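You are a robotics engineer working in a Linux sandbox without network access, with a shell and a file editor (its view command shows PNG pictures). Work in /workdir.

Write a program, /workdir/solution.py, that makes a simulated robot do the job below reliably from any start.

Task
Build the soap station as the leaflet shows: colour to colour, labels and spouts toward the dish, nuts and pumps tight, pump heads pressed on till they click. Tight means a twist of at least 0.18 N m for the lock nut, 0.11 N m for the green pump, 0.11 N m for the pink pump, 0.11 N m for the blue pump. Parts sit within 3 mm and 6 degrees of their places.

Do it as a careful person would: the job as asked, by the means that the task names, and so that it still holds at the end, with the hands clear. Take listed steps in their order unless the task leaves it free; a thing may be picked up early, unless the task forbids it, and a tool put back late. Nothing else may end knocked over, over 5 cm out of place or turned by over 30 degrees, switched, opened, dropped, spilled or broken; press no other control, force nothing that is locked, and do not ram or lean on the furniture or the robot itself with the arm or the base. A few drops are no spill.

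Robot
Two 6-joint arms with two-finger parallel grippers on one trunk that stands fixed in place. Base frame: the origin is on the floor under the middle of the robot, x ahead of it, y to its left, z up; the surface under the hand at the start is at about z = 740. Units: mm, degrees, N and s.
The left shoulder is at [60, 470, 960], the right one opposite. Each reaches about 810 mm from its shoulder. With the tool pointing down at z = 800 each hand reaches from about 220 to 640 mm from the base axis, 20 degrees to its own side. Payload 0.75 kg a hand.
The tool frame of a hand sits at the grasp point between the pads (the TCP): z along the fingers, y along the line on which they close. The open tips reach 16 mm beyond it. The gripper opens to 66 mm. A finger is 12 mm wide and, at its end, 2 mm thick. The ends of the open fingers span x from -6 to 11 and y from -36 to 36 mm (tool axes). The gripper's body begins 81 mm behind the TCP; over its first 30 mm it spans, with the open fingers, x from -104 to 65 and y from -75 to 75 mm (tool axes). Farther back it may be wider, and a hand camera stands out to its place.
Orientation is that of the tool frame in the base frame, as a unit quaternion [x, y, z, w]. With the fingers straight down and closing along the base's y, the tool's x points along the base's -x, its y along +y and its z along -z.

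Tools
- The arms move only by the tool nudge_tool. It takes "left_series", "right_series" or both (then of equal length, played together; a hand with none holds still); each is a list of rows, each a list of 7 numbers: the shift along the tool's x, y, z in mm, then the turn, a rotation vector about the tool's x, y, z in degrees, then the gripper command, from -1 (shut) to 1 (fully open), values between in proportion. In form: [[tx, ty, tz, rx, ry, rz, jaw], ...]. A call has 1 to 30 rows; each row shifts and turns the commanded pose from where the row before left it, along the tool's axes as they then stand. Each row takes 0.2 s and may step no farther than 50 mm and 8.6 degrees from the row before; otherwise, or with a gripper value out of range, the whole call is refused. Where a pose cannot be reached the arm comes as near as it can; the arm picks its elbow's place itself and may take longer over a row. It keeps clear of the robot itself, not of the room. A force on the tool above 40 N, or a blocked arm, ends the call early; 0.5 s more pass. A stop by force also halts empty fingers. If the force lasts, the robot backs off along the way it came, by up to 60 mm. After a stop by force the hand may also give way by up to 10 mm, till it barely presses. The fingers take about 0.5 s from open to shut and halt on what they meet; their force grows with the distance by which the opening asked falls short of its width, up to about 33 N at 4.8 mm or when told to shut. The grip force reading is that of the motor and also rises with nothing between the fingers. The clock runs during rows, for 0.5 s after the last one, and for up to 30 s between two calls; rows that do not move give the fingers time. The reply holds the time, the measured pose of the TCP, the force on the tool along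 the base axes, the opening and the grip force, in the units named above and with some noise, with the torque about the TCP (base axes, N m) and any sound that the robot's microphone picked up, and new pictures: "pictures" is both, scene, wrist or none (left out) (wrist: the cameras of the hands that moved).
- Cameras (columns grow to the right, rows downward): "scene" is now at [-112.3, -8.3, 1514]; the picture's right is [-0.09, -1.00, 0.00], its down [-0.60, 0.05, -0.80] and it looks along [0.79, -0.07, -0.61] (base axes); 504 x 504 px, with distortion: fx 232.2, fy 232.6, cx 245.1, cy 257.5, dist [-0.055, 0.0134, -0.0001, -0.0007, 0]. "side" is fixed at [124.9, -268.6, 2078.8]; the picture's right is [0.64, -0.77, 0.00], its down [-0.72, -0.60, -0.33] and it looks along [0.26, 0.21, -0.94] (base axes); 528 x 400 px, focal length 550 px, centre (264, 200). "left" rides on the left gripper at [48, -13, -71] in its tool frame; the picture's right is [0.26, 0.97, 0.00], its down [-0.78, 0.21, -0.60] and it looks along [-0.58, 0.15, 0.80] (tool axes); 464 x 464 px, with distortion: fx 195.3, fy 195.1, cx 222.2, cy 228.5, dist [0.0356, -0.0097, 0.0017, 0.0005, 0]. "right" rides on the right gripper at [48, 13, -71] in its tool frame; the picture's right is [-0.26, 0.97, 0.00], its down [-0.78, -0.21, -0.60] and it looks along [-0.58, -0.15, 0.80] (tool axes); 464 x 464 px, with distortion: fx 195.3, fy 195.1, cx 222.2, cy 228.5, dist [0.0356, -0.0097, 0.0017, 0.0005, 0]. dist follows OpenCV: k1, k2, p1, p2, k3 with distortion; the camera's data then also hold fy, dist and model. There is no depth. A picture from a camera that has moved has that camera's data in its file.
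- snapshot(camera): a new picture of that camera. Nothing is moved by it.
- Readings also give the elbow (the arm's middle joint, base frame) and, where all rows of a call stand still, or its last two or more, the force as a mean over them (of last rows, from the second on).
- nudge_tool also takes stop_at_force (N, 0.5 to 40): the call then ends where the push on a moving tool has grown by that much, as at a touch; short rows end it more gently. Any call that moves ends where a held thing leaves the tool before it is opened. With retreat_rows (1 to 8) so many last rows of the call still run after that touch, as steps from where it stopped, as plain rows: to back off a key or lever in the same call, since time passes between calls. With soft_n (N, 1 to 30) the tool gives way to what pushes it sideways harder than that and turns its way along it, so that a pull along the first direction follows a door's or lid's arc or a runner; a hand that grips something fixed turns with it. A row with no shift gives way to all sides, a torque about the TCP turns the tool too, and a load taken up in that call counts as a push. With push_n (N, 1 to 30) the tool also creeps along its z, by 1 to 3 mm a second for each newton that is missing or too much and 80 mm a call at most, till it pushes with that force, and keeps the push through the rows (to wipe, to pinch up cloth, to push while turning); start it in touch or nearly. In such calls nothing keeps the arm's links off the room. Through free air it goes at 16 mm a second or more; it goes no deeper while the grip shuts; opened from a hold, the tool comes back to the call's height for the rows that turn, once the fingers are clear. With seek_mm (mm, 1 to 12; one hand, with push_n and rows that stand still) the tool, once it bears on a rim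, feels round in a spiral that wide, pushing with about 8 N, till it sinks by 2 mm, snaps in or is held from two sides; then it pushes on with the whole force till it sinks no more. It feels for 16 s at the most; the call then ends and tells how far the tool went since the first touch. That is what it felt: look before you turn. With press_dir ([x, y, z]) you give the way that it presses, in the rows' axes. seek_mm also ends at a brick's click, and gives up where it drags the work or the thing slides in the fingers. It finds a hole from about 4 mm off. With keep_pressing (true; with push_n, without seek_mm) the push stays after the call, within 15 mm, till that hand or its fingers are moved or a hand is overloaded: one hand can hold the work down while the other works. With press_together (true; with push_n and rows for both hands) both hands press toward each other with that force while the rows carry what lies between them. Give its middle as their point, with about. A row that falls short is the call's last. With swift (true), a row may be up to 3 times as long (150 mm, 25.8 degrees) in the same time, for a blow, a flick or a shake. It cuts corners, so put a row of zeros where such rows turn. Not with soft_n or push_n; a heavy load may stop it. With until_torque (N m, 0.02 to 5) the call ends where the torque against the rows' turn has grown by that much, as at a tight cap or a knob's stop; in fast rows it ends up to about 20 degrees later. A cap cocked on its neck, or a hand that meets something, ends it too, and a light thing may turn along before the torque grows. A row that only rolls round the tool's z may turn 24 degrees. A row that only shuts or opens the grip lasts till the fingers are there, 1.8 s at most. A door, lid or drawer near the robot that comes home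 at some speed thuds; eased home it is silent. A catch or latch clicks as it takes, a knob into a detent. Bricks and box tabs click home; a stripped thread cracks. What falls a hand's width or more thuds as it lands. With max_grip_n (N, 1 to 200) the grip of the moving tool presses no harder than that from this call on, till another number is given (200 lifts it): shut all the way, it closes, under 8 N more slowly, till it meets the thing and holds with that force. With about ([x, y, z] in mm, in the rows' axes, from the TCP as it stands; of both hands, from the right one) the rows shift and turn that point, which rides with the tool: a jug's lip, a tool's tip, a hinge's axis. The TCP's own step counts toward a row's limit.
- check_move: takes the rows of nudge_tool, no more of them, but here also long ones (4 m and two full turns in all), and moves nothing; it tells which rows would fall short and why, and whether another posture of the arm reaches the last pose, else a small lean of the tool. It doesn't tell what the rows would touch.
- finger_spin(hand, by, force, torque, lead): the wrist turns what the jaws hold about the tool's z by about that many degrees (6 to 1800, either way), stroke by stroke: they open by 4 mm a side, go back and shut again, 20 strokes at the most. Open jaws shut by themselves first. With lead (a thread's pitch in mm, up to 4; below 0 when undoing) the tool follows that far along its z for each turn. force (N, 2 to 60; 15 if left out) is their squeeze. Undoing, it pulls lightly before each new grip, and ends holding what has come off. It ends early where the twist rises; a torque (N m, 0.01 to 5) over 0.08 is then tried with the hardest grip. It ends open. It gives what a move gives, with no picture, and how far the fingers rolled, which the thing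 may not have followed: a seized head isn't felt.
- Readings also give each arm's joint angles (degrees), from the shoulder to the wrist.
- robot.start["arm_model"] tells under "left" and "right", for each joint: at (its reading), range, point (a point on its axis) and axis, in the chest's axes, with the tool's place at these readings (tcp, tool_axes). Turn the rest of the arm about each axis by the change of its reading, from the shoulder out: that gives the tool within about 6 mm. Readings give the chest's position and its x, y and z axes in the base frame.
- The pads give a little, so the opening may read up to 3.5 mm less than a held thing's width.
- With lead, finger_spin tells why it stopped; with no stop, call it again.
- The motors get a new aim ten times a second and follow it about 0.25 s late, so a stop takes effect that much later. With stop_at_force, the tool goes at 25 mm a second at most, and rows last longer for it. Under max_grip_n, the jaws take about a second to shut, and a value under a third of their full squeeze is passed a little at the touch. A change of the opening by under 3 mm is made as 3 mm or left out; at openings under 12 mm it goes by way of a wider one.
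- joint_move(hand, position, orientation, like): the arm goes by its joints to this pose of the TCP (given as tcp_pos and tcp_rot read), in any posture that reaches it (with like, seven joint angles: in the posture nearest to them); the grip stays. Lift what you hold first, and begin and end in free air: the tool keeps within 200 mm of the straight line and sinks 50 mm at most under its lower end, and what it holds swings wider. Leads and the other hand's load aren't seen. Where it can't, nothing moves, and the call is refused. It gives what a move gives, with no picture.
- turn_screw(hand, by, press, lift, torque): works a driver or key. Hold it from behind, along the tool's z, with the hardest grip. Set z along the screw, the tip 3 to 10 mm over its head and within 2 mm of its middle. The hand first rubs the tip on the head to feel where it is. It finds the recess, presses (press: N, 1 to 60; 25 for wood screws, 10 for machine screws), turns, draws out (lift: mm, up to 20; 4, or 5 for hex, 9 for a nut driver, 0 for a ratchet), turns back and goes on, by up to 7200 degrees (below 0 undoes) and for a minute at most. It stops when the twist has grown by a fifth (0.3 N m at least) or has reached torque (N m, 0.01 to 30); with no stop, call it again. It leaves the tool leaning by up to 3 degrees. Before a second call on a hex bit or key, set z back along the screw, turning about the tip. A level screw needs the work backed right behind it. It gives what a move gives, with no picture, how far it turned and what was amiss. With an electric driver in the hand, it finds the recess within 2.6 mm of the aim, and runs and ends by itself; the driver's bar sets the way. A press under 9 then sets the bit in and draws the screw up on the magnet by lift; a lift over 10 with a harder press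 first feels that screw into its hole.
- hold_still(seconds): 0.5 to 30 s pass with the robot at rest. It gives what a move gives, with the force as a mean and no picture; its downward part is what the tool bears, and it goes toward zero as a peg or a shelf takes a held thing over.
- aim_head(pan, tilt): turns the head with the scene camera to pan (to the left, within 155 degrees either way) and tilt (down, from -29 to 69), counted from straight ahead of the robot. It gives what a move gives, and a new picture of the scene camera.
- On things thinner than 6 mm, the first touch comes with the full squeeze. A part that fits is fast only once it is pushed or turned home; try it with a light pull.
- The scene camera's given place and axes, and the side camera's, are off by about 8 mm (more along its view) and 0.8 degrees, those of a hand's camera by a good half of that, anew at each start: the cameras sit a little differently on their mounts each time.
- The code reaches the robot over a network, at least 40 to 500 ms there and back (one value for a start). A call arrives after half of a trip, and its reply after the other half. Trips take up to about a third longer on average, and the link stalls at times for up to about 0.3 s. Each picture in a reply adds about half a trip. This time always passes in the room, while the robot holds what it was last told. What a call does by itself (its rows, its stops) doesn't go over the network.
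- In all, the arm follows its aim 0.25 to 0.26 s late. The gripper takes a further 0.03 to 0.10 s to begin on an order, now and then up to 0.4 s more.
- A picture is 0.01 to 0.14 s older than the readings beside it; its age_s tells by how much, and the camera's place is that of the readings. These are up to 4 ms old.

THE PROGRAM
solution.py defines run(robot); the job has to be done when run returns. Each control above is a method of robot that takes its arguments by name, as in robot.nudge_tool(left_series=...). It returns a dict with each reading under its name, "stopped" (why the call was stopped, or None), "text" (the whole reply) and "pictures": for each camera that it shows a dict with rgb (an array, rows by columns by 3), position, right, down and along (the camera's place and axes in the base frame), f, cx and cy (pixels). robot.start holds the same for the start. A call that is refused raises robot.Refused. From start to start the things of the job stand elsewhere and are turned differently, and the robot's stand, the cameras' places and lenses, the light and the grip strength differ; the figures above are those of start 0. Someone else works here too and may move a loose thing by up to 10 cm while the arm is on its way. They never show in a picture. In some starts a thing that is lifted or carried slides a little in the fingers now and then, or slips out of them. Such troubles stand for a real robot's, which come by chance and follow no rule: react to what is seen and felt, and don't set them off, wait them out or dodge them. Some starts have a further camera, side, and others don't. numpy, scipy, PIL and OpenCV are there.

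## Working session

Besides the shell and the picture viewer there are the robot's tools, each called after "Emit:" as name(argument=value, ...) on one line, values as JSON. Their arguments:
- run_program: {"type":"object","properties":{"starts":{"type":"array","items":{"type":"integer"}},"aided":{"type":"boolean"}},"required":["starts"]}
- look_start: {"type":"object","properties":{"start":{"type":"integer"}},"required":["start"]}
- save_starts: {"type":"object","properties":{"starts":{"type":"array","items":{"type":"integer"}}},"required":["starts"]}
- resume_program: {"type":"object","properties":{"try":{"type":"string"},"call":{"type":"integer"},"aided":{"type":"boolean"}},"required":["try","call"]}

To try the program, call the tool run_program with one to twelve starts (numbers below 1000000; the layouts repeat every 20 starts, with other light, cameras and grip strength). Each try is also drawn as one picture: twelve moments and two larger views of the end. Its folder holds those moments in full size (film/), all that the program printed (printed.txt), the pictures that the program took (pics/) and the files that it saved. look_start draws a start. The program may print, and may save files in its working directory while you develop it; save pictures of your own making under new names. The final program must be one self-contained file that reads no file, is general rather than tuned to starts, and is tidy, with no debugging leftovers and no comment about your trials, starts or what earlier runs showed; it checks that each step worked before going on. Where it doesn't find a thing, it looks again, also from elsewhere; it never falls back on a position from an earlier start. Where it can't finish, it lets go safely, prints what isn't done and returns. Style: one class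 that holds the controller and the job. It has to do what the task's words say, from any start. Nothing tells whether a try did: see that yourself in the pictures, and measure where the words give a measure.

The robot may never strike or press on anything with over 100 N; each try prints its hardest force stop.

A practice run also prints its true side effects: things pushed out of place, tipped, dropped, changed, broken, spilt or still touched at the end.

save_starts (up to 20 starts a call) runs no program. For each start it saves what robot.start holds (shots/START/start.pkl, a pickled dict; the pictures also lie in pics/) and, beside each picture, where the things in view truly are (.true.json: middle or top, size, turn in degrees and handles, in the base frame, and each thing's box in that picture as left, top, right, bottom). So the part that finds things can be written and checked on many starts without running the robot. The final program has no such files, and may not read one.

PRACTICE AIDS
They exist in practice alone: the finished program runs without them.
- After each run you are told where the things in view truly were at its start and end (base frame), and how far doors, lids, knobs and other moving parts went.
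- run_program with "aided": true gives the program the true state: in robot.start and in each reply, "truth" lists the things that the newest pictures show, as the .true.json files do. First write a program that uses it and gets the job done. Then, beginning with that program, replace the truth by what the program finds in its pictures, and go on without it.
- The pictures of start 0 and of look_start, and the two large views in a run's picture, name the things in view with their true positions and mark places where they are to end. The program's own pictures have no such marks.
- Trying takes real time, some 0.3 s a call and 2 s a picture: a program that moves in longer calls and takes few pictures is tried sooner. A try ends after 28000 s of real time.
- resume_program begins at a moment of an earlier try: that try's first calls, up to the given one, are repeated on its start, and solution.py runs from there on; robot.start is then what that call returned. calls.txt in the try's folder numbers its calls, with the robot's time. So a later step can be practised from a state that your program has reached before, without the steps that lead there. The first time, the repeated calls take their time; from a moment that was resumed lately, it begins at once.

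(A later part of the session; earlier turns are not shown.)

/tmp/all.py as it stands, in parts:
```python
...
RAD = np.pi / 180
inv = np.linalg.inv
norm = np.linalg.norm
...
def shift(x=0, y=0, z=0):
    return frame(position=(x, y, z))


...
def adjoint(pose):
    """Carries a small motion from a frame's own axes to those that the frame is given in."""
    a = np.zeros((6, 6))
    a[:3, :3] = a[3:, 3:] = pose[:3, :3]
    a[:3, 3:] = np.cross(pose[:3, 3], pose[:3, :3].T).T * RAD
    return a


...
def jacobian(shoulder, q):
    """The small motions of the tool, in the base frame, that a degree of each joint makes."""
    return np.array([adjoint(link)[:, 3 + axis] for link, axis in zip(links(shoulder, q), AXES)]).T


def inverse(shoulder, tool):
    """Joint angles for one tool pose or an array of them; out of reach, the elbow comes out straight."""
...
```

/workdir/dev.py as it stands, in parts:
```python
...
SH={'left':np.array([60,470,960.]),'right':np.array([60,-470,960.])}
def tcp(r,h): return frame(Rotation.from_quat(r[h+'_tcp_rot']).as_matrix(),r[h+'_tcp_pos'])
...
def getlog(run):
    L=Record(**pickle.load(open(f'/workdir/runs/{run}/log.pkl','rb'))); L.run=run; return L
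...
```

Emit:
run_program(starts=[161,162,163,166,168,171,176,179,164,170], aided=true)

```text
start 161: the program ran to its end; ended at 1603 s after 736 calls; force stops 0; side effects: none; picture: runs/027_start161/film.png
truly, at the start (base frame, mm): soap station stand middle [408.0, 61.0, 800.0], turned -34.0 degrees; drip dish middle [376.0, -150.0, 752.0], turned 0.0 degrees; drip grid middle [376.0, -225.0, 754.0], turned 0.0 degrees; lock bar middle [426.0, -297.0, 760.0], turned 0.0 degrees; green pump bottle middle [462.0, 251.0, 800.0], turned -90.0 degrees; pink pump bottle middle [496.0, 390.0, 800.0], turned -95.0 degrees; blue pump bottle middle [462.0, 325.0, 800.0], turned -90.0 degrees; lock nut middle [496.0, -155.0, 753.0], turned -90.0 degrees; lock nut middle [496.0, -223.0, 753.0], turned -90.0 degrees; green pump middle [390.0, 325.0, 802.0], turned -90.0 degrees; green pump head middle [317.0, 250.0, 753.0], turned -25.0 degrees; pink pump middle [390.0, 251.0, 802.0], turned -90.0 degrees; pink pump head middle [317.0, 324.0, 753.0], turned -25.0 degrees; blue pump middle [422.0, 433.0, 761.0], turned 75.0 degrees; blue pump head middle [317.0, 398.0, 753.0], turned -25.0 degrees; pump bottle tray middle [426.0, 325.0, 779.0], turned -90.0 degrees
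truly, at the end (base frame, mm): soap station stand middle [327.0, 55.0, 800.0], turned 68.0 degrees; drip dish middle [358.0, 42.0, 760.0], turned 68.0 degrees; drip grid middle [358.0, 43.0, 766.0], turned -112.0 degrees; lock bar middle [294.0, 67.0, 841.0], turned 68.0 degrees; green pump bottle middle [274.0, 15.0, 808.0], turned 68.0 degrees; pink pump bottle middle [295.0, 68.0, 808.0], turned 67.0 degrees; blue pump bottle middle [317.0, 121.0, 808.0], turned 68.0 degrees; lock nut middle [334.0, 166.0, 855.0], turned -13.0 degrees; lock nut middle [254.0, -30.0, 855.0], turned -89.0 degrees; green pump middle [274.0, 15.0, 833.0], turned -172.0 degrees; green pump head middle [293.0, 8.0, 886.0], turned 68.0 degrees; pink pump middle [295.0, 68.0, 833.0], turned -128.0 degrees; pink pump head middle [314.0, 60.0, 885.0], turned 67.0 degrees; blue pump middle [317.0, 121.0, 833.0], turned 44.0 degrees; blue pump head middle [336.0, 113.0, 885.0], turned 69.0 degrees; pump bottle tray middle [425.0, 325.0, 779.0], turned -90.0 degrees
The soap station is built.

start 162: the program ran to its end; ended at 1745 s after 801 calls; force stops 0; side effects: none; picture: runs/027_start162/film.png
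truly, at the start (base frame, mm): soap station stand middle [485.0, 81.0, 800.0], turned 13.0 degrees; drip dish middle [423.0, -100.0, 752.0], turned 0.0 degrees; drip grid middle [423.0, -175.0, 754.0], turned 0.0 degrees; lock bar middle [473.0, -246.0, 760.0], turned 0.0 degrees; green pump bottle middle [512.0, 301.0, 800.0], turned -90.0 degrees; pink pump bottle middle [554.0, 454.0, 800.0], turned 177.0 degrees; blue pump bottle middle [512.0, 375.0, 800.0], turned -90.0 degrees; lock nut middle [543.0, -104.0, 753.0], turned -90.0 degrees; lock nut middle [529.0, -171.0, 753.0], turned 36.0 degrees; green pump middle [440.0, 375.0, 802.0], turned -90.0 degrees; green pump head middle [367.0, 300.0, 753.0], turned -25.0 degrees; pink pump middle [440.0, 301.0, 802.0], turned -90.0 degrees; pink pump head middle [367.0, 374.0, 753.0], turned -25.0 degrees; blue pump middle [568.0, 382.0, 759.0], turned 73.0 degrees; blue pump head middle [367.0, 448.0, 753.0], turned -25.0 degrees; soap stand tray middle [473.0, -174.0, 748.0], turned -90.0 degrees
truly, at the end (base frame, mm): soap station stand middle [401.0, 89.0, 800.0], turned 82.0 degrees; drip dish middle [434.0, 85.0, 760.0], turned 82.0 degrees; drip grid middle [434.0, 85.0, 766.0], turned 82.0 degrees; lock bar middle [368.0, 95.0, 841.0], turned -98.0 degrees; green pump bottle middle [359.0, 37.0, 808.0], turned 82.0 degrees; pink pump bottle middle [367.0, 95.0, 808.0], turned 82.0 degrees; blue pump bottle middle [375.0, 150.0, 808.0], turned 82.0 degrees; lock nut middle [382.0, 199.0, 855.0], turned 107.0 degrees; lock nut middle [352.0, -11.0, 855.0], turned 61.0 degrees; green pump middle [359.0, 37.0, 833.0], turned -140.0 degrees; green pump head middle [380.0, 35.0, 885.0], turned 84.0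 degrees; pink pump middle [367.0, 95.0, 833.0], turned -113.0 degrees; pink pump head middle [388.0, 91.0, 885.0], turned 80.0 degrees; blue pump middle [375.0, 150.0, 833.0], turned 40.0 degrees; blue pump head middle [396.0, 147.0, 884.0], turned 83.0 degrees; pump bottle tray middle [475.0, 376.0, 779.0], turned -90.0 degrees
The soap station is built.

start 163: the program ran to its end; ended at 827 s after 291 calls; force stops 5, the hardest at 40 N; side effects: none; picture: runs/027_start163/film.png
truly, at the start (base frame, mm): soap station stand middle [581.0, 72.0, 800.0], turned -2.0 degrees; drip dish middle [526.0, -150.0, 752.0], turned 0.0 degrees; drip grid middle [526.0, -225.0, 754.0], turned 0.0 degrees; lock bar middle [576.0, -297.0, 760.0], turned 0.0 degrees; green pump bottle middle [612.0, 251.0, 800.0], turned -90.0 degrees; pink pump bottle middle [633.0, 401.0, 800.0], turned -176.0 degrees; blue pump bottle middle [612.0, 325.0, 800.0], turned -90.0 degrees; lock nut middle [646.0, -155.0, 753.0], turned -90.0 degrees; lock nut middle [652.0, -205.0, 753.0], turned -132.0 degrees; green pump middle [540.0, 325.0, 802.0], turned -90.0 degrees; green pump head middle [467.0, 250.0, 753.0], turned -25.0 degrees; pink pump middle [540.0, 251.0, 802.0], turned -90.0 degrees; pink pump head middle [467.0, 324.0, 753.0], turned -25.0 degrees; blue pump middle [540.0, 399.0, 802.0], turned -90.0 degrees; blue pump head middle [467.0, 398.0, 753.0], turned -25.0 degrees; pump bottle tray middle [576.0, 325.0, 779.0], turned -90.0 degrees
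truly, at the end (base frame, mm): soap station stand middle [543.0, -40.0, 800.0], turned 5.0 degrees; drip dish middle [547.0, -73.0, 760.0], turned 5.0 degrees; drip grid middle [547.0, -72.0, 766.0], turned 5.0 degrees; lock bar middle [578.0, -301.0, 760.0], turned 1.0 degrees; green pump bottle middle [484.0, -9.0, 808.0], turned 5.0 degrees; pink pump bottle middle [633.0, 401.0, 800.0], turned -176.0 degrees; blue pump bottle middle [612.0, 325.0, 800.0], turned -90.0 degrees; lock nut middle [645.0, -157.0, 753.0], turned -89.0 degrees; lock nut middle [652.0, -207.0, 753.0], turned -130.0 degrees; green pump middle [540.0, 325.0, 802.0], turned -90.0 degrees; green pump head middle [467.0, 250.0, 753.0], turned -25.0 degrees; pink pump middle [540.0, 251.0, 802.0], turned -90.0 degrees; pink pump head middle [467.0, 324.0, 753.0], turned -25.0 degrees; blue pump middle [540.0, 399.0, 802.0], turned -90.0 degrees; blue pump head middle [467.0, 398.0, 753.0], turned -25.0 degrees; pump bottle tray middle [576.0, 325.0, 779.0], turned -90.0 degrees
Stopped: the pink bottle was tried too often
Not done: put pink bottle, put blue bottle, put bar, put nut 1, put nut 2, screw nut 1, screw nut 2, put green pump, screw green pump, put pink pump, screw pink pump, put blue pump, screw blue pump, put green head, press green head, put pink head, press pink head, put blue head, press blue head.

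start 166: the program ran to its end; ended at 1324 s after 405 calls; force stops 3, the hardest at 40 N; side effects: none; picture: runs/027_start166/film.png
truly, at the start (base frame, mm): soap station stand middle [475.0, 128.0, 800.0], turned 87.0 degrees; drip dish middle [426.0, -50.0, 752.0], turned 0.0 degrees; drip grid middle [426.0, -125.0, 754.0], turned 0.0 degrees; lock bar middle [476.0, -197.0, 760.0], turned 0.0 degrees; green pump bottle middle [512.0, 351.0, 800.0], turned -90.0 degrees; pink pump bottle middle [512.0, 499.0, 800.0], turned -90.0 degrees; blue pump bottle middle [512.0, 425.0, 800.0], turned -90.0 degrees; lock nut middle [546.0, -55.0, 753.0], turned -90.0 degrees; lock nut middle [527.0, -105.0, 753.0], turned -172.0 degrees; green pump middle [440.0, 425.0, 802.0], turned -90.0 degrees; green pump head middle [367.0, 350.0, 753.0], turned -25.0 degrees; pink pump middle [440.0, 351.0, 802.0], turned -90.0 degrees; pink pump head middle [367.0, 424.0, 753.0], turned -25.0 degrees; blue pump middle [569.0, 498.0, 759.0], turned 85.0 degrees; blue pump head middle [367.0, 498.0, 753.0], turned -25.0 degrees; soap stand tray middle [476.0, -125.0, 748.0], turned -90.0 degrees
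truly, at the end (base frame, mm): soap station stand middle [406.0, 87.0, 807.0], turned 102.0 degrees; drip dish middle [439.0, 92.0, 767.0], turned 102.0 degrees; drip grid middle [439.0, 92.0, 774.0], turned 102.0 degrees; lock bar middle [372.0, 83.0, 849.0], turned 102.0 degrees; green pump bottle middle [384.0, 26.0, 819.0], turned 102.0 degrees; pink pump bottle middle [372.0, 81.0, 816.0], turned 102.0 degrees; blue pump bottle middle [361.0, 137.0, 812.0], turned 102.0 degrees; lock nut middle [545.0, -57.0, 753.0], turned -90.0 degrees; lock nut middle [526.0, -107.0, 753.0], turned -172.0 degrees; green pump middle [440.0, 425.0, 802.0], turned -90.0 degrees; green pump head middle [367.0, 350.0, 753.0], turned -25.0 degrees; pink pump middle [440.0, 351.0, 802.0], turned -90.0 degrees; pink pump head middle [367.0, 424.0, 753.0], turned -25.0 degrees; blue pump middle [581.0, 492.0, 759.0], turned -27.0 degrees; blue pump head middle [367.0, 498.0, 753.0], turned -25.0 degrees; pump bottle tray middle [476.0, 425.0, 779.0], turned -90.0 degrees
Stopped: the bar was tried too often
Not done: put bar, put nut 1, put nut 2, screw nut 1, screw nut 2, put green pump, screw green pump, put pink pump, screw pink pump, put blue pump, screw blue pump, put green head, press green head, put pink head, press pink head, put blue head, press blue head.

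start 168: the program ran to its end; ended at 1181 s after 528 calls; force stops 16, the hardest at 40 N; side effects: none; picture: runs/027_start168/film.png
truly, at the start (base frame, mm): soap station stand middle [602.0, 104.0, 800.0], turned 124.0 degrees; drip dish middle [526.0, -100.0, 752.0], turned 0.0 degrees; drip grid middle [526.0, -175.0, 754.0], turned 0.0 degrees; lock bar middle [576.0, -247.0, 760.0], turned 0.0 degrees; green pump bottle middle [612.0, 301.0, 800.0], turned -90.0 degrees; pink pump bottle middle [612.0, 449.0, 800.0], turned -90.0 degrees; blue pump bottle middle [628.0, 367.0, 800.0], turned -157.0 degrees; lock nut middle [668.0, -108.0, 753.0], turned -26.0 degrees; lock nut middle [655.0, -189.0, 753.0], turned -76.0 degrees; green pump middle [540.0, 375.0, 802.0], turned -90.0 degrees; green pump head middle [467.0, 300.0, 753.0], turned -25.0 degrees; pink pump middle [540.0, 301.0, 802.0], turned -90.0 degrees; pink pump head middle [467.0, 374.0, 753.0], turned -25.0 degrees; blue pump middle [540.0, 449.0, 802.0], turned -90.0 degrees; blue pump head middle [467.0, 448.0, 753.0], turned -25.0 degrees; pump bottle tray middle [576.0, 375.0, 779.0], turned -90.0 degrees
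truly, at the end (base frame, mm): soap station stand middle [547.0, 29.0, 800.0], turned 2.0 degrees; drip dish middle [548.0, -4.0, 760.0], turned 2.0 degrees; drip grid middle [548.0, -4.0, 766.0], turned 2.0 degrees; lock bar middle [576.0, -247.0, 760.0], turned 0.0 degrees; green pump bottle middle [488.0, 61.0, 808.0], turned 2.0 degrees; pink pump bottle middle [612.0, 454.0, 800.0], turned -90.0 degrees; blue pump bottle middle [628.0, 372.0, 800.0], turned -157.0 degrees; lock nut middle [668.0, -108.0, 753.0], turned -26.0 degrees; lock nut middle [655.0, -189.0, 753.0], turned -76.0 degrees; green pump middle [540.0, 379.0, 802.0], turned -90.0 degrees; green pump head middle [468.0, 304.0, 753.0], turned -25.0 degrees; pink pump middle [541.0, 305.0, 802.0], turned -90.0 degrees; pink pump head middle [467.0, 378.0, 753.0], turned -25.0 degrees; blue pump middle [540.0, 453.0, 802.0], turned -90.0 degrees; blue pump head middle [467.0, 452.0, 753.0], turned -25.0 degrees; pump bottle tray middle [576.0, 380.0, 779.0], turned -90.0 degrees
Stopped: the pink bottle was tried too often
Not done: put pink bottle, put blue bottle, put bar, put nut 1, put nut 2, screw nut 1, screw nut 2, put green pump, screw green pump, put pink pump, screw pink pump, put blue pump, screw blue pump, put green head, press green head, put pink head, press pink head, put blue head, press blue head.

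start 171: the program ran to its end; ended at 1150 s after 547 calls; force stops 18, the hardest at 40 N; side effects: none; picture: runs/027_start171/film.png
truly, at the start (base frame, mm): soap station stand middle [572.0, 84.0, 800.0], turned -89.0 degrees; drip dish middle [526.0, -100.0, 752.0], turned 0.0 degrees; drip grid middle [539.0, -171.0, 754.0], turned -4.0 degrees; lock bar middle [576.0, -247.0, 760.0], turned 0.0 degrees; green pump bottle middle [612.0, 301.0, 800.0], turned -90.0 degrees; pink pump bottle middle [612.0, 449.0, 800.0], turned -90.0 degrees; blue pump bottle middle [639.0, 372.0, 800.0], turned 116.0 degrees; lock nut middle [646.0, -105.0, 753.0], turned -90.0 degrees; lock nut middle [646.0, -173.0, 753.0], turned -90.0 degrees; green pump middle [566.0, 357.0, 759.0], turned -124.0 degrees; green pump head middle [467.0, 300.0, 753.0], turned -25.0 degrees; pink pump middle [540.0, 301.0, 802.0], turned -90.0 degrees; pink pump head middle [467.0, 374.0, 753.0], turned -25.0 degrees; blue pump middle [540.0, 449.0, 802.0], turned -90.0 degrees; blue pump head middle [467.0, 448.0, 753.0], turned -25.0 degrees; soap stand tray middle [576.0, -175.0, 748.0], turned -90.0 degrees
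truly, at the end (base frame, mm): soap station stand middle [544.0, 11.0, 800.0], turned 5.0 degrees; drip dish middle [546.0, -22.0, 760.0], turned 5.0 degrees; drip grid middle [547.0, -22.0, 766.0], turned 5.0 degrees; lock bar middle [578.0, -250.0, 760.0], turned 1.0 degrees; green pump bottle middle [484.0, 42.0, 808.0], turned 5.0 degrees; pink pump bottle middle [612.0, 449.0, 800.0], turned -90.0 degrees; blue pump bottle middle [639.0, 372.0, 800.0], turned 116.0 degrees; lock nut middle [645.0, -107.0, 753.0], turned -89.0 degrees; lock nut middle [646.0, -175.0, 753.0], turned -89.0 degrees; green pump middle [566.0, 357.0, 759.0], turned -57.0 degrees; green pump head middle [467.0, 300.0, 753.0], turned -25.0 degrees; pink pump middle [540.0, 301.0, 802.0], turned -90.0 degrees; pink pump head middle [467.0, 374.0, 753.0], turned -25.0 degrees; blue pump middle [540.0, 449.0, 802.0], turned -90.0 degrees; blue pump head middle [467.0, 448.0, 753.0], turned -25.0 degrees; pump bottle tray middle [576.0, 375.0, 779.0], turned -90.0 degrees
Stopped: the pink bottle was tried too often
Not done: put pink bottle, put blue bottle, put bar, put nut 1, put nut 2, screw nut 1, screw nut 2, put pink pump, screw pink pump, put blue pump, screw blue pump, put green pump, screw green pump, put green head, press green head, put pink head, press pink head, put blue head, press blue head.

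start 176: the program ran to its end; ended at 1645 s after 723 calls; force stops 0; side effects: none; picture: runs/027_start176/film.png
truly, at the start (base frame, mm): soap station stand middle [425.0, 106.0, 800.0], turned -17.0 degrees; drip dish middle [376.0, -50.0, 752.0], turned 0.0 degrees; drip grid middle [376.0, -125.0, 754.0], turned 0.0 degrees; lock bar middle [426.0, -197.0, 760.0], turned 0.0 degrees; green pump bottle middle [462.0, 351.0, 800.0], turned -90.0 degrees; pink pump bottle middle [480.0, 504.0, 800.0], turned 129.0 degrees; blue pump bottle middle [443.0, 417.0, 800.0], turned 176.0 degrees; lock nut middle [500.0, -40.0, 753.0], turned -154.0 degrees; lock nut middle [483.0, -142.0, 753.0], turned -36.0 degrees; green pump middle [390.0, 425.0, 802.0], turned -90.0 degrees; green pump head middle [317.0, 350.0, 753.0], turned -25.0 degrees; pink pump middle [390.0, 351.0, 802.0], turned -90.0 degrees; pink pump head middle [317.0, 424.0, 753.0], turned -25.0 degrees; blue pump middle [501.0, 429.0, 759.0], turned 70.0 degrees; blue pump head middle [317.0, 498.0, 753.0], turned -25.0 degrees; soap stand tray middle [426.0, -125.0, 748.0], turned -90.0 degrees
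truly, at the end (base frame, mm): soap station stand middle [353.0, 122.0, 800.0], turned -89.0 degrees; drip dish middle [319.0, 121.0, 760.0], turned 91.0 degrees; drip grid middle [320.0, 122.0, 766.0], turned 91.0 degrees; lock bar middle [387.0, 122.0, 841.0], turned -89.0 degrees; green pump bottle middle [386.0, 179.0, 808.0], turned -89.0 degrees; pink pump bottle middle [388.0, 123.0, 808.0], turned -89.0 degrees; blue pump bottle middle [390.0, 65.0, 808.0], turned -89.0 degrees; lock nut middle [385.0, 229.0, 855.0], turned 150.0 degrees; lock nut middle [390.0, 17.0, 855.0], turned 61.0 degrees; green pump middle [386.0, 179.0, 833.0], turned -119.0 degrees; green pump head middle [365.0, 178.0, 885.0], turned -86.0 degrees; pink pump middle [388.0, 123.0, 833.0], turned -112.0 degrees; pink pump head middle [367.0, 123.0, 885.0], turned -90.0 degrees; blue pump middle [390.0, 65.0, 833.0], turned -179.0 degrees; blue pump head middle [368.0, 65.0, 885.0], turned -90.0 degrees; pump bottle tray middle [424.0, 426.0, 779.0], turned -90.0 degrees
The soap station is built.

start 179: the program ran to its end; ended at 1396 s after 586 calls; force stops 1, the hardest at 40 N; side effects: none; picture: runs/027_start179/film.png
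truly, at the start (base frame, mm): soap station stand middle [445.0, 39.0, 800.0], turned -172.0 degrees; drip dish middle [389.0, -153.0, 752.0], turned -7.0 degrees; drip grid middle [380.0, -227.0, 754.0], turned -7.0 degrees; lock bar middle [420.0, -305.0, 760.0], turned -7.0 degrees; green pump bottle middle [462.0, 251.0, 800.0], turned -90.0 degrees; pink pump bottle middle [462.0, 399.0, 800.0], turned -90.0 degrees; blue pump bottle middle [479.0, 317.0, 800.0], turned 171.0 degrees; lock nut middle [508.0, -173.0, 753.0], turned -97.0 degrees; lock nut middle [485.0, -245.0, 753.0], turned -71.0 degrees; green pump middle [412.0, 323.0, 759.0], turned 132.0 degrees; green pump head middle [317.0, 250.0, 753.0], turned -25.0 degrees; pink pump middle [390.0, 251.0, 802.0], turned -90.0 degrees; pink pump head middle [317.0, 324.0, 753.0], turned -25.0 degrees; blue pump middle [390.0, 399.0, 802.0], turned -90.0 degrees; blue pump head middle [317.0, 398.0, 753.0], turned -25.0 degrees; pump bottle tray middle [426.0, 325.0, 779.0], turned -90.0 degrees
truly, at the end (base frame, mm): soap station stand middle [347.0, 60.0, 800.0], turned 86.0 degrees; drip dish middle [382.0, 58.0, 760.0], turned 87.0 degrees; drip grid middle [382.0, 58.0, 766.0], turned -93.0 degrees; lock bar middle [312.0, 63.0, 841.0], turned 86.0 degrees; green pump bottle middle [309.0, 6.0, 808.0], turned 86.0 degrees; pink pump bottle middle [313.0, 63.0, 808.0], turned 85.0 degrees; blue pump bottle middle [316.0, 119.0, 808.0], turned 86.0 degrees; lock nut middle [306.0, -43.0, 855.0], turned -133.0 degrees; lock nut middle [319.0, 168.0, 855.0], turned 178.0 degrees; green pump middle [385.0, 313.0, 759.0], turned -160.0 degrees; green pump head middle [317.0, 250.0, 753.0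], turned -25.0 degrees; pink pump middle [313.0, 63.0, 833.0], turned -124.0 degrees; pink pump head middle [317.0, 324.0, 753.0], turned -25.0 degrees; blue pump middle [316.0, 119.0, 833.0], turned -138.0 degrees; blue pump head middle [317.0, 398.0, 753.0], turned -25.0 degrees; pump bottle tray middle [426.0, 325.0, 779.0], turned -90.0 degrees
Stopped: the green pump was tried too often
Not done: put green pump, screw green pump, put green head, press green head, put pink head, press pink head, put blue head, press blue head.

start 164: the program ran to its end; ended at 1803 s after 711 calls; force stops 0; side effects: none; picture: runs/027_start164/film.png
truly, at the start (base frame, mm): soap station stand middle [436.0, 143.0, 800.0], turned 26.0 degrees; drip dish middle [376.0, -50.0, 752.0], turned 0.0 degrees; drip grid middle [376.0, -125.0, 754.0], turned 0.0 degrees; lock bar middle [426.0, -197.0, 760.0], turned 0.0 degrees; green pump bottle middle [462.0, 351.0, 800.0], turned -90.0 degrees; pink pump bottle middle [462.0, 499.0, 800.0], turned -90.0 degrees; blue pump bottle middle [462.0, 425.0, 800.0], turned -90.0 degrees; lock nut middle [516.0, -58.0, 753.0], turned 120.0 degrees; lock nut middle [496.0, -123.0, 753.0], turned -90.0 degrees; green pump middle [390.0, 425.0, 802.0], turned -90.0 degrees; green pump head middle [317.0, 350.0, 753.0], turned -25.0 degrees; pink pump middle [390.0, 351.0, 802.0], turned -90.0 degrees; pink pump head middle [317.0, 424.0, 753.0], turned -25.0 degrees; blue pump middle [390.0, 499.0, 802.0], turned -90.0 degrees; blue pump head middle [317.0, 498.0, 753.0], turned -25.0 degrees; blue pyjama top middle [454.0, -629.0, 775.0], its own corners (two of the hem, then the upper outer ends) [[478.0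, -689.0, 741.0], [431.0, -638.0, 741.0], [465.0, -523.0, 741.0], [493.0, -604.0, 741.0]], the middle of its top edge [476.0, -613.0, 817.0], 17% lying open
truly, at the end (base frame, mm): soap station stand middle [336.0, 115.0, 800.0], turned -95.0 degrees; drip dish middle [303.0, 118.0, 760.0], turned 85.0 degrees; drip grid middle [304.0, 119.0, 766.0], turned 85.0 degrees; lock bar middle [372.0, 113.0, 841.0], turned 85.0 degrees; green pump bottle middle [375.0, 169.0, 808.0], turned -95.0 degrees; pink pump bottle middle [370.0, 112.0, 808.0], turned -95.0 degrees; blue pump bottle middle [366.0, 55.0, 808.0], turned -94.0 degrees; lock nut middle [379.0, 217.0, 855.0], turned 91.0 degrees; lock nut middle [362.0, 6.0, 855.0], turned -97.0 degrees; green pump middle [375.0, 169.0, 833.0], turned -140.0 degrees; green pump head middle [354.0, 169.0, 885.0], turned -91.0 degrees; pink pump middle [370.0, 112.0, 833.0], turned -125.0 degrees; pink pump head middle [349.0, 113.0, 886.0], turned -94.0 degrees; blue pump middle [366.0, 55.0, 833.0], turned -138.0 degrees; blue pump head middle [345.0, 57.0, 884.0], turned -94.0 degrees; pump bottle tray middle [425.0, 427.0, 779.0], turned -90.0 degrees
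The soap station is built.

start 170: the program ran to its end; ended at 1763 s after 809 calls; force stops 1, the hardest at 40 N; side effects: none; picture: runs/027_start170/film.png
truly, at the start (base frame, mm): soap station stand middle [353.0, 145.0, 800.0], turned -99.0 degrees; drip dish middle [326.0, -50.0, 752.0], turned 0.0 degrees; drip grid middle [326.0, -125.0, 754.0], turned 0.0 degrees; lock bar middle [376.0, -197.0, 760.0], turned 0.0 degrees; green pump bottle middle [412.0, 351.0, 800.0], turned -90.0 degrees; pink pump bottle middle [425.0, 509.0, 800.0], turned 85.0 degrees; blue pump bottle middle [412.0, 425.0, 800.0], turned -90.0 degrees; lock nut middle [446.0, -55.0, 753.0], turned -90.0 degrees; lock nut middle [446.0, -123.0, 753.0], turned -90.0 degrees; green pump middle [340.0, 425.0, 802.0], turned -90.0 degrees; green pump head middle [267.0, 350.0, 753.0], turned -25.0 degrees; pink pump middle [340.0, 351.0, 802.0], turned -90.0 degrees; pink pump head middle [267.0, 424.0, 753.0], turned -25.0 degrees; blue pump middle [340.0, 499.0, 802.0], turned -90.0 degrees; blue pump head middle [267.0, 498.0, 753.0], turned -25.0 degrees; pump bottle tray middle [376.0, 425.0, 779.0], turned -90.0 degrees
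truly, at the end (base frame, mm): soap station stand middle [314.0, 137.0, 800.0], turned -94.0 degrees; drip dish middle [280.0, 139.0, 760.0], turned -94.0 degrees; drip grid middle [281.0, 139.0, 766.0], turned 86.0 degrees; lock bar middle [349.0, 133.0, 841.0], turned -94.0 degrees; green pump bottle middle [354.0, 190.0, 808.0], turned -94.0 degrees; pink pump bottle middle [349.0, 134.0, 808.0], turned -94.0 degrees; blue pump bottle middle [345.0, 77.0, 808.0], turned -95.0 degrees; lock nut middle [357.0, 240.0, 855.0], turned 159.0 degrees; lock nut middle [341.0, 28.0, 855.0], turned -39.0 degrees; green pump middle [354.0, 190.0, 833.0], turned -114.0 degrees; green pump head middle [333.0, 191.0, 886.0], turned -93.0 degrees; pink pump middle [349.0, 134.0, 833.0], turned -123.0 degrees; pink pump head middle [328.0, 135.0, 886.0], turned -94.0 degrees; blue pump middle [345.0, 77.0, 833.0], turned -154.0 degrees; blue pump head middle [324.0, 79.0, 885.0], turned -95.0 degrees; pump bottle tray middle [382.0, 425.0, 779.0], turned -90.0 degrees
The soap station is built.
```

```bash
cd /workdir && python tr.py 027_start163 28 9999 | grep -v "fit " | cut -c1-135 | head -110
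```

```text
37 gripped stand 11.5 of 11.1 [-2.1 0.3 -1.3 -0.2 -0.2 0.1]
38 hauled 5 0 [0.3 -3.2 -5 -1.5 0.7 0.9] 11.5 [19.1, -9.5, -17.7]
39 hauled 5 0 [13 10 0.9 -1.5 0.9 2.8] 11.9 [-16.1, 14.6, -3.5]
40 hauled 5 0 [12.9 3.5 8.9 -2 0.1 2] 11.5 [-5.8, 7, -1.1]
47 dragged [562.4 -18.1 740 0 0 3]
47 drag left 40 11.1 2 True [562.4 -18.1 740 0 0 3] [549.6 -25.8 740 0 0 0]
55 gripped stand 11.5 of 11.1 [0.1 0 -0.1 -0.6 0 0.1]
56 hauled 5 0 [-0.9 -1.9 -7.6 -0.9 0.8 0.2] 11.5 [22.6, -15.3, -18.5]
57 hauled 8 0 [-0.4 -4.6 -5.1 -2 1.5 1.3] 11.5 [25.2, -17.2, -22.3]
58 hauled 11 0 [-0.7 -8.7 -0.6 -3.4 2.3 2.1] 11.5 [22, -15.1, -24.3]
59 hauled 11 0 [8.1 -3.8 1.2 -3.9 1.9 3.3] 11.5 [8, -3.5, -14.5]
60 hauled 11 0 [6.2 -7.5 11.5 -4.3 1.6 2.7] 11.5 [-9.7, 8.3, -8.2]
67 dragged [553.2 -32.4 740 0 0 2.3]
67 plan dish 2.7 right 30
74 gripped dish 43 of 44 [-0.1 -0.5 -0.1 -0.2 0 0]
80 hover [0.8 0.9 9.8 0.2 0.2 0.3] >4.9 >2.3 >0.8
84 down [0.9 -0.5 -0.2 0 -0.2 -0.1]
86 left [0 -0.8 -0.4 0.1 -0.1 -0.4]
86 ===== put dish
86 truth drip dish [0.8 -34 12 0]
89 confirm dish share 0.68 [0.5 -0.8 -0.4 0.2 -0.1 -0.4] share 0.79 [0.3 0.6 1 4.3 -0.7 -0.3]
89 ===== put dish
89 truth drip dish [0.8 -34 12 0]
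89 plan grid 2.9 right 30
96 gripped grid 35 of 36 [0.7 0.1 0 -0.2 0.1 -0.4]
101 hover [0.5 -0.8 16.1 0.2 0.3 -0.1] >11.2 >5.2 >1.1
105 down [1.7 0.3 0.6 0.2 -0.1 -0.1]
107 left [1.5 -0.2 0.2 0 0 -0.6]
107 ===== put grid
107 truth drip grid [0.8 -35 16 -1]
110 confirm grid share 0.74 [1.1 -0.5 0.4 0 0.2 -0.6] share 0.80 [1.1 -1.7 0.4 -2.7 0.2 -0.7]
110 ===== put grid
110 truth drip grid [0.8 -35 16 -1]
110 drag left 30 11.1 34 True [553.2 -32.2 739.9 0 0 2.4] [494.6 28.2 740 0 0 90]
119 gripped stand 11.5 of 11.1 [2.2 0.2 -1.2 -0.2 0.7 0]
120 hauled 5 0 [-2.7 -0.8 -6.8 -0.4 1 0.1] 11.5 [6.5, -3.7, -14.9]
121 hauled 8 0 [-2.5 -4 -5.3 -1.3 1.3 0.9] 11.5 [20.1, -15.6, -18.5]
122 STOPPED nudge_tool stopped in row 5 (left hand): the force on the tool passed its limit at 40 N (the readings are from after the st
122 hauled 11 0 [-2.4 -8.2 -0.9 -2.4 1.4 0.8] 11.5 [2.1, -2.2, -2]
129 dragged [550.8 -35.9 739.9 0 0 2.9]
129 drag left 30 11.1 34 True [550.8 -35.9 739.9 0 0 2.9] [494.6 28.2 740 0 0 90]
137 gripped stand 11.5 of 11.1 [0.3 0 -0.4 -0.1 0.1 -0.1]
138 hauled 5 0 [-1.1 -1.8 -7.5 -0.6 0.4 0.2] 11.5 [27.2, -22.2, -17]
139 hauled 8 0 [-1.3 -4.1 -5.1 -1.6 1.2 0.8] 11.5 [25.4, -19.7, -19.2]
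140 hauled 11 0 [-0.8 -8.7 0.9 -2.8 1.7 1.2] 11.5 [-0.7, 0.6, -17.7]
141 STOPPED nudge_tool stopped in row 2 (left hand): the force on the tool passed its limit at 40 N (the readings are from after the st
141 hauled 11 0 [-69.4 -53.6 -6.6 -1.3 3 -86.7] 11.5 [-18.4, 15.8, 0.9]
148 dragged [549.2 -39.3 739.9 0 0 3.7]
148 drag left 30 11.1 34 True [549.2 -39.3 739.9 0 0 3.7] [494.6 28.2 740 0 0 90]
158 gripped stand 11.5 of 11.1 [-2.4 1.6 -0.4 -0.1 -0.8 -0.2]
159 hauled 5 0 [-1.8 -2.3 -2.4 -0.6 0.7 0.3] 11.5 [-9.7, 7.8, -12]
160 STOPPED nudge_tool stopped in row 3 (left hand): the force on the tool passed its limit at 40 N (the readings are from after the st
160 hauled 5 0 [-65.7 -50.2 -7.7 -0.4 0.6 -86.5] 11.5 [-19.3, 17.2, 4.7]
167 dragged [545.9 -36.8 739.8 0 0 3.8]
167 drag left 30 11.1 34 True [545.9 -36.8 739.8 0 0 3.8] [494.6 28.2 740 0 0 90]
178 gripped stand 11.5 of 11.1 [-0.2 0.3 0.2 -0.4 -0.2 -0.1]
179 hauled 5 0 [-1 -2.5 -7.6 -0.7 0.6 0.4] 11.5 [26.1, -21.5, -15.5]
180 hauled 8 0 [-1.4 -4.9 -5.6 -1.6 1.2 0.7] 11.5 [9.1, -6.1, -17]
181 hauled 11 0 [-0.8 -8.8 -2.3 -2.9 1.4 1.3] 11.5 [21.1, -17.6, -21.7]
182 STOPPED nudge_tool stopped in row 2 (left hand): the force on the tool passed its limit at 40 N (the readings are from after the st
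182 hauled 11 0 [-71.2 -49.8 -6.8 -1.5 2.8 -85.7] 11.5 [-17.5, 15.4, -0.2]
189 dragged [544.6 -40.3 740 0 0 4.3]
189 drag left 30 11.1 34 True [544.6 -40.3 740 0 0 4.3] [494.6 28.2 740 0 0 90]
198 gripped stand 11.5 of 11.1 [0.7 0.4 -0.6 -0.1 0 0]
199 hauled 5 0 [-2 -0.5 -7.3 -0.1 0.8 0.3] 11.5 [5.6, -3.7, -15.9]
200 STOPPED nudge_tool stopped in row 5 (left hand): the force on the tool passed its limit at 40 N (the readings are from after the st
200 hauled 8 0 [-3.2 -3.4 -7.8 -1.3 1.2 0.4] 11.5 [5, -3.6, -0.1]
207 dragged [542.3 -41.5 740 0 0 5.1]
207 plan green bottle 3 left 40
217 gripped green bottle 19.9 of 22 [0.8 -0.7 0 -0.1 -0.2 0.1]
224 hover [-0.7 0.7 23.1 -0.3 0.1 0.1] >19.9 >17.7 >14.1 >9.1
229 down [-0.1 -0.8 0.7 -0.2 0.1 0.4]
231 left [-0.6 0 0.4 -0.1 0 -0.2]
231 ===== put green bottle
231 truth green pump bottle [-56.1 36 12 0]
231 TROUBLE the stand cannot be moved
243 locate pink bottle share 0.80 n 338 [631.7 399.7 743.8 0.1 -0.3 93.8] 0
243 label pink bottle [0 2 -1.6 -0.8]
243 ===== put pink bottle
243 truth pink pump bottle [128.1 431.5 4 179]
243 TROUBLE the stand cannot be moved
254 locate pink bottle share 0.85 n 309 [632 399.3 744 -0.2 -0.2 4.1] 0
254 label pink bottle [0 0 2.6 -2.8]
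254 ===== put pink bottle
254 truth pink pump bottle [128.1 431.5 4 179]
254 TROUBLE the stand cannot be moved
265 locate pink bottle share 0.83 n 333 [632.2 399.2 743.6 0.3 -0.2 -85.9] 0
265 label pink bottle [-3 -0.5 0 2.1]
265 ===== put pink bottle
265 truth pink pump bottle [128.1 431.5 4 179]
265 TROUBLE the stand cannot be moved
276 locate pink bottle share 0.82 n 309 [632 399.7 744 0.4 0.1 -176.8] 0
276 label pink bottle [1 -1.6 -0.8 0]
276 ===== put pink bottle
276 truth pink pump bottle [128.1 431.5 4 179]
276 TROUBLE the stand cannot be moved
287 locate pink bottle share 0.83 n 327 [632.3 398.4 743.7 -0.1 -0.8 -86.5] 0
287 label pink bottle [-1.6 0 0 2]
287 ===== put pink bottle
287 truth pink pump bottle [128.1 431.5 4 179]
291 cpu 72
```

```bash
cd /workdir && cat > q6.py <<'E'
from dev import *
import sys
def taus(h,r):
    q=inverse(SH[h],tcp(r,h)); m=adjoint(inv(shift(*tcp(r,h)[:3,3])))@jacobian(SH[h],q)
    return q,-(m.T@np.r_[r[h+'_force'],np.array(r[h+'_ft_torque'])*1000*RAD])/RAD/1000
if __name__=='__main__':
  L=getlog(sys.argv[1])
  for c in range(int(sys.argv[2]),int(sys.argv[3])+1):
    n,a,r=L.calls[c-1]
    for h in SH:
        if h+'_series' in a:
            q,t=taus(h,r); print(c,len(a[h+'_series']),q.round(0),t.round(2),round(norm(r[h+'_force'])),'STOP'*bool(r['stopped']))
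E
python q6.py 027_start163 132 142; python q6.py 027_start163 155 160;  python q6.py 027_start163 37 40; for s in 168 171; do python tr.py 027_start$s 28 9999 | grep -E "drag|STOP|TROUB|plan|relay|stuck" | cut -c1-100 | awk '/STOPPED/{printf " S%s",$1; next}{printf "\n%s",$0}' | head -40; done
```

```text
132 5 [-40.  74.  30. -23.  57.  60.] [-0.36  2.3   1.62  0.18  0.54  0.07] 4 
133 2 [-40.  74.  30. -23.  57.  60.] [-0.69  1.71  1.52  0.2   0.82  0.13] 4 
134 2 [-40.  74.  31. -24.  57.  60.] [0.31 2.38 2.06 0.41 1.03 0.08] 5 
135 4 [-40.  77.  30. -24.  56.  61.] [ 1.18 -1.41 -4.02 -0.19 -3.67  0.03] 21 
136 2 [-40.  77.  30. -24.  56.  61.] [ 0.38 -0.5  -2.05 -0.33 -2.04 -0.16] 11 
137 2 [-40.  77.  30. -24.  56.  61.] [ 1.3  -1.03 -4.01 -0.29 -3.68 -0.02] 23 
138 5 [-40.  77.  30. -25.  55.  61.] [-2.4  -4.39  3.16 -1.02  5.71 -0.37] 39 
139 5 [-40.  77.  30. -26.  55.  61.] [-2.88 -6.69  1.31 -1.21  4.9  -0.14] 37 
140 5 [-40.  77.  29. -27.  56.  61.] [ -0.09 -11.94  -6.73  -1.56  -1.14   0.08] 18 
141 30 [-39.  76.  32. -28.  54.  63.] [ 1.47 -3.54 -5.6  -0.66 -3.99 -0.2 ] 24 STOP
142 8 [-41.  77.  27. -22.  57.  58.] [ 0.25 -1.3  -1.7   0.02 -1.22  0.02] 7 
155 2 [-40.  76.  31. -23.  54.  60.] [-0.63  1.86  1.98  0.07  1.11 -0.08] 6 
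156 2 [-40.  76.  31. -23.  55.  59.] [ 0.49 -0.82 -3.   -0.06 -2.81  0.09] 16 
157 2 [-40.  76.  31. -23.  55.  59.] [ 0.2  -3.31 -2.23 -0.34 -0.71 -0.09] 5 
158 2 [-40.  76.  31. -23.  55.  59.] [-1.31  0.52  0.89  0.03  0.83 -0.  ] 3 
159 5 [-40.  76.  30. -23.  56.  58.] [  1.05 -10.25  -7.6   -1.11  -3.09  -0.04] 17 
160 30 [-40.  75.  33. -24.  54.  61.] [ 1.27 -1.42 -4.88 -0.25 -4.14 -0.14] 26 STOP
37 2 [-25.  69.  50. -44.  54.  94.] [-0.82  2.65  1.67  0.02  0.41 -0.06] 5 
38 5 [-25.  69.  51. -46.  53.  94.] [-2.08 -6.38  1.05 -1.21  4.16 -0.35] 28 
39 13 [-35.  72.  43. -43.  48.  80.] [ 0.04 -6.06 -7.11 -1.53 -3.3   0.13] 22 
40 5 [-35.  73.  42. -43.  48.  81.] [-0.83 -2.31 -2.8  -0.78 -1.19  0.08] 9 
 S40
46 dragged [597.6 109.5 740.1 0 0 124.1]
46 drag left 20 59.7 35 False [597.6 109.5 740.1 0 0 124.1] [488.8 81 740 0 0 -90] S57
63 dragged [594.5 113.2 740.4 0 0 124.8]
63 drag left 20 59.7 35 False [594.5 113.2 740.4 0 0 124.8] [488.8 81 740 0 0 -90] S75
81 dragged [594.7 116.2 740.2 0 0 124.6]
81 drag left 20 59.7 35 False [594.7 116.2 740.2 0 0 124.6] [488.8 81 740 0 0 -90] S95
101 dragged [595.3 115.9 740.1 0 0 125.2]
101 drag left 20 59.7 35 False [595.3 115.9 740.1 0 0 125.2] [488.8 81 740 0 0 -90] S113
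119 dragged [593.3 118.6 740.1 0 0 125.7]
119 stuck dish
119 drag left 20 59.7 35 False [593.3 118.6 740.1 0 0 125.7] [488.8 81 740 0 0 -90] S132
138 dragged [590.8 121.4 740.2 0 0 126]
138 drag left 20 59.7 33 False [590.8 121.4 740.2 0 0 126] [488.8 81 740 0 0 -90] S150
156 dragged [592.3 123.8 740.1 0 0 126]
156 drag left 20 59.7 35 False [592.3 123.8 740.1 0 0 126] [488.8 81 740 0 0 -90] S167
173 dragged [593 124.4 740.2 0 0 125.9]
173 drag left 20 59.7 35 False [593 124.4 740.2 0 0 125.9] [488.8 81 740 0 0 -90] S188
194 dragged [593.9 125.9 740.2 0 0 125.8]
194 drag left 20 59.7 35 False [593.9 125.9 740.2 0 0 125.8] [488.8 81 740 0 0 -90] S204
210 dragged [586.2 131.5 740.2 0 0 126.5]
210 relay dish 6.4 right 40 [464 43.2 740 0 0 92.8]
212 TROUBLE the dish is not where it was
224 relay dish 33 right 20 [554.1 -108.6 744 0 0 -4.6]
240 drag left 30 11.1 46 False [586.2 131.4 740.2 0 0 126.5] [543.8 26.9 740 0 0 0] S251
257 dragged [583.7 133.9 740.1 -0.1 -0.1 126.4]
257 drag left 30 11.1 46 False [583.7 133.9 740.1 -0.1 -0.1 126.4] [543.8 26.9 740 0 0 0] S269
273 dragged [546.6 85.5 740 -0.1 -0.1 21.6]
273 drag left 30 11.1 9 True [546.6 85.5 740 -0.1 -0.1 21.6] [543.8 26.9 740 0 0 0] S285
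292 dragged [550.5 83.2 740 0 0 21.6]
292 drag left 30 11.1 9 True [550.5 83.2 740 0 0 21.6] [543.8 26.9 740 0 0 0]
310 dragged [549.6 22.3 740.1 0 -0.1 2.5]
310 plan dish 3.9 right 40
338 plan grid 5.3 right 40
367 drag left 30 11.1 39 True [549.3 22.5 740 -0.1 0 2.5] [488.8 126 740 0 0 90] S378
384 dragged [547.7 22.7 740 0 0 2.9]
384 drag left 30 11.1 39 True [547.7 22.7 740 0 0 2.9] [488.8 126 740 0 0 90] S395
401 dragged [545.5 26.1 740 0 0 2.7]
401 drag left 30 11.1 39 True [545.5 26.1 740 0 0 2.7] [488.8 126 740 0 0 90] S413
419 dragged [543.7 28.1 740 0 0 2.9]

33 drag left -30 11.1 28 False [574.4 82 740 0 0 -89.3] [553.1 14.3 740 0 0 0] S46
52 dragged [573.6 84.5 740 0 0 -89.1]
52 drag left -30 11.1 28 False [573.6 84.5 740 0 0 -89.1] [553.1 14.3 740 0 0 0] S64
70 dragged [571.6 87.6 740 0 0 -88.7]
70 drag left -30 11.1 28 False [571.6 87.6 740 0 0 -88.7] [553.1 14.3 740 0 0 0] S84
90 dragged [567.6 91.2 740 0 0 -88.5]
90 drag left -30 11.1 27 False [567.6 91.2 740 0 0 -88.5] [553.1 14.3 740 0 0 0] S101
107 dragged [563.8 94.5 740 0 0 -88]
107 drag left -30 11.1 26 False [563.8 94.5 740 0 0 -88] [553.1 14.3 740 0 0 0] S119
125 dragged [561.8 96.4 740 0 0 -87.7]
125 stuck dish
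125 drag left -30 11.1 26 False [561.8 96.4 740 0 0 -87.7] [553.1 14.3 740 0 0 0] S137
143 dragged [559.9 97.3 740.4 -0.1 0 -88]
143 drag left -30 11.1 25 False [559.9 97.3 740.4 -0.1 0 -88] [553.1 14.3 740 0 0 0] S154
160 dragged [557.8 101.2 740.1 0 0 -87.5]
160 drag left -30 11.1 25 False [557.8 101.2 740.1 0 0 -87.5] [553.1 14.3 740 0 0 0] S172
178 dragged [554.1 104.2 740.1 0 0 -86.9]
178 drag left -30 11.1 24 False [554.1 104.2 740.1 0 0 -86.9] [553.1 14.3 740 0 0 0] S194
200 dragged [550.1 108.4 740.1 0 0 -86.2]
200 drag left -30 11.1 24 False [550.1 108.4 740.1 0 0 -86.2] [553.1 14.3 740 0 0 0] S215
221 dragged [547.2 110.5 740 0 0 -85.9]
221 TROUBLE the dish cannot be moved to a better place
232 drag left 20 59.7 34 False [547.2 110.5 740 0 0 -85.9] [553.1 14.3 740 0 0 0] S246
252 dragged [540.8 105.3 740 0 0 -85.4]
252 drag left 20 59.7 37 False [540.8 105.3 740 0 0 -85.4] [553.1 14.3 740 0 0 0] S263
269 dragged [532.6 100.2 740 0 0 -84.7]
269 drag left 20 59.7 36 False [532.6 100.2 740 0 0 -84.7] [553.1 14.3 740 0 0 0] S284
290 dragged [525.5 91.2 740 0 0 -83.4]
290 drag left 20 59.7 33 False [525.5 91.2 740 0 0 -83.4] [553.1 14.3 740 0 0 0] S305
309 dragged [534.3 53.3 740 0 0 -9.3]
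309 drag left -40 11.1 6 True [534.3 53.3 740 0 0 -9.3] [553.1 14.3 740 0 0 0]
328 dragged [554.9 9.7 740 0 0 1.7]
328 plan dish 3.6 right 40
360 plan grid 4.8 right 40
386 drag left 30 11.1 37 True [554.5 9.2 739.9 0 0 1.6] [498.1 77.3 740 0 0 90] S396
402 dragged [552.4 11 739.9 0 0 1.8]
402 drag left 30 11.1 37 True [552.4 11 739.9 0 0 1.8] [498.1 77.3 740 0 0 90] S413
419 dragged [549.7 11.6 740 0 0 2.4]
419 drag left 30 11.1 36 True [549.7 11.6 740 0 0 2.4] [498.1 77.3 740 0 0 90] S431
```

```bash
cd /workdir && cat > q7.py <<'E'
from q6 import *
import collections
B=collections.defaultdict(list); ST=[]
for run in sorted(glob.glob('runs/02[567]*')):
    L=getlog(run[5:]); prev={}
    for c,(n,a,r) in enumerate(L.calls,1):
        if n!='nudge_tool' or not isinstance(r,dict): continue
        for h in SH:
            if h+'_series' in a:
                q=inverse(SH[h],tcp(r,h)); w=r[h+'_grip_width']; shut=a[h+'_series'][-1][6]==-1
                kind='stand' if shut and (10<w<14 or w>55) else 'held' if shut and w>3 else 'free'
                B[kind,min(int(q[2]//10)*10,70)].append(norm(r[h+'_force']))
                if r['stopped'] and '40 N' in r['stopped']: ST.append((run[-3:],c,kind,int(q[2])))
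for k in sorted(B): print(k,len(B[k]),np.percentile(B[k],[50,90,100]).round(0))
print(ST)
E
python q7.py
```

```text
('free', 0) 2 [11. 14. 15.]
('free', 10) 4 [21. 22. 22.]
('free', 20) 118 [15. 22. 27.]
('free', 30) 758 [13. 20. 37.]
('free', 40) 1250 [ 7. 18. 38.]
('free', 50) 829 [ 7. 16. 37.]
('free', 60) 676 [ 6. 14. 32.]
('free', 70) 2596 [ 6. 11. 34.]
('held', 10) 2 [21. 32. 35.]
('held', 20) 45 [13. 25. 31.]
('held', 30) 397 [10. 20. 28.]
('held', 40) 692 [ 7. 17. 26.]
('held', 50) 664 [ 8. 16. 25.]
('held', 60) 474 [ 5. 12. 20.]
('held', 70) 1234 [ 5. 11. 29.]
('stand', 20) 44 [21. 31. 39.]
('stand', 30) 67 [18. 29. 37.]
('stand', 40) 245 [18. 25. 38.]
('stand', 50) 124 [16. 25. 37.]
('stand', 60) 56 [18. 22. 32.]
('stand', 70) 88 [15. 22. 28.]
[('128', 48, 'free', 23), ('140', 905, 'free', 40), ('148', 234, 'stand', 33), ('157', 625, 'free', 51), ('163', 122, 'stand', 29), ('163', 141, 'stand', 31), ('163', 160, 'stand', 33), ('163', 182, 'stand', 34), ('163', 200, 'stand', 32), ('166', 316, 'held', 34), ('166', 320, 'held', 29), ('166', 324, 'held', 21), ('168', 40, 'stand', 42), ('168', 57, 'stand', 43), ('168', 75, 'stand', 44), ('168', 95, 'stand', 47), ('168', 113, 'stand', 44), ('168', 132, 'stand', 46), ('168', 150, 'stand', 47), ('168', 167, 'stand', 48), ('168', 188, 'stand', 49), ('168', 204, 'stand', 51), ('168', 251, 'stand', 44), ('168', 378, 'stand', 50), ('168', 395, 'stand', 52), ('168', 413, 'stand', 53), ('168', 431, 'stand', 54), ('168', 448, 'stand', 55), ('170', 396, 'free', 55), ('171', 46, 'stand', 41), ('171', 64, 'stand', 40), ('171', 84, 'stand', 45), ('171', 101, 'stand', 47), ('171', 119, 'stand', 47), ('171', 137, 'stand', 49), ('171', 154, 'stand', 51), ('171', 172, 'stand', 52), ('171', 194, 'stand', 55), ('171', 215, 'stand', 58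), ('171', 246, 'stand', 27), ('171', 263, 'stand', 31), ('171', 284, 'stand', 34), ('171', 396, 'stand', 45), ('171', 413, 'stand', 46), ('171', 431, 'stand', 48), ('171', 451, 'stand', 49), ('171', 468, 'stand', 50), ('179', 42, 'stand', 40)]
```

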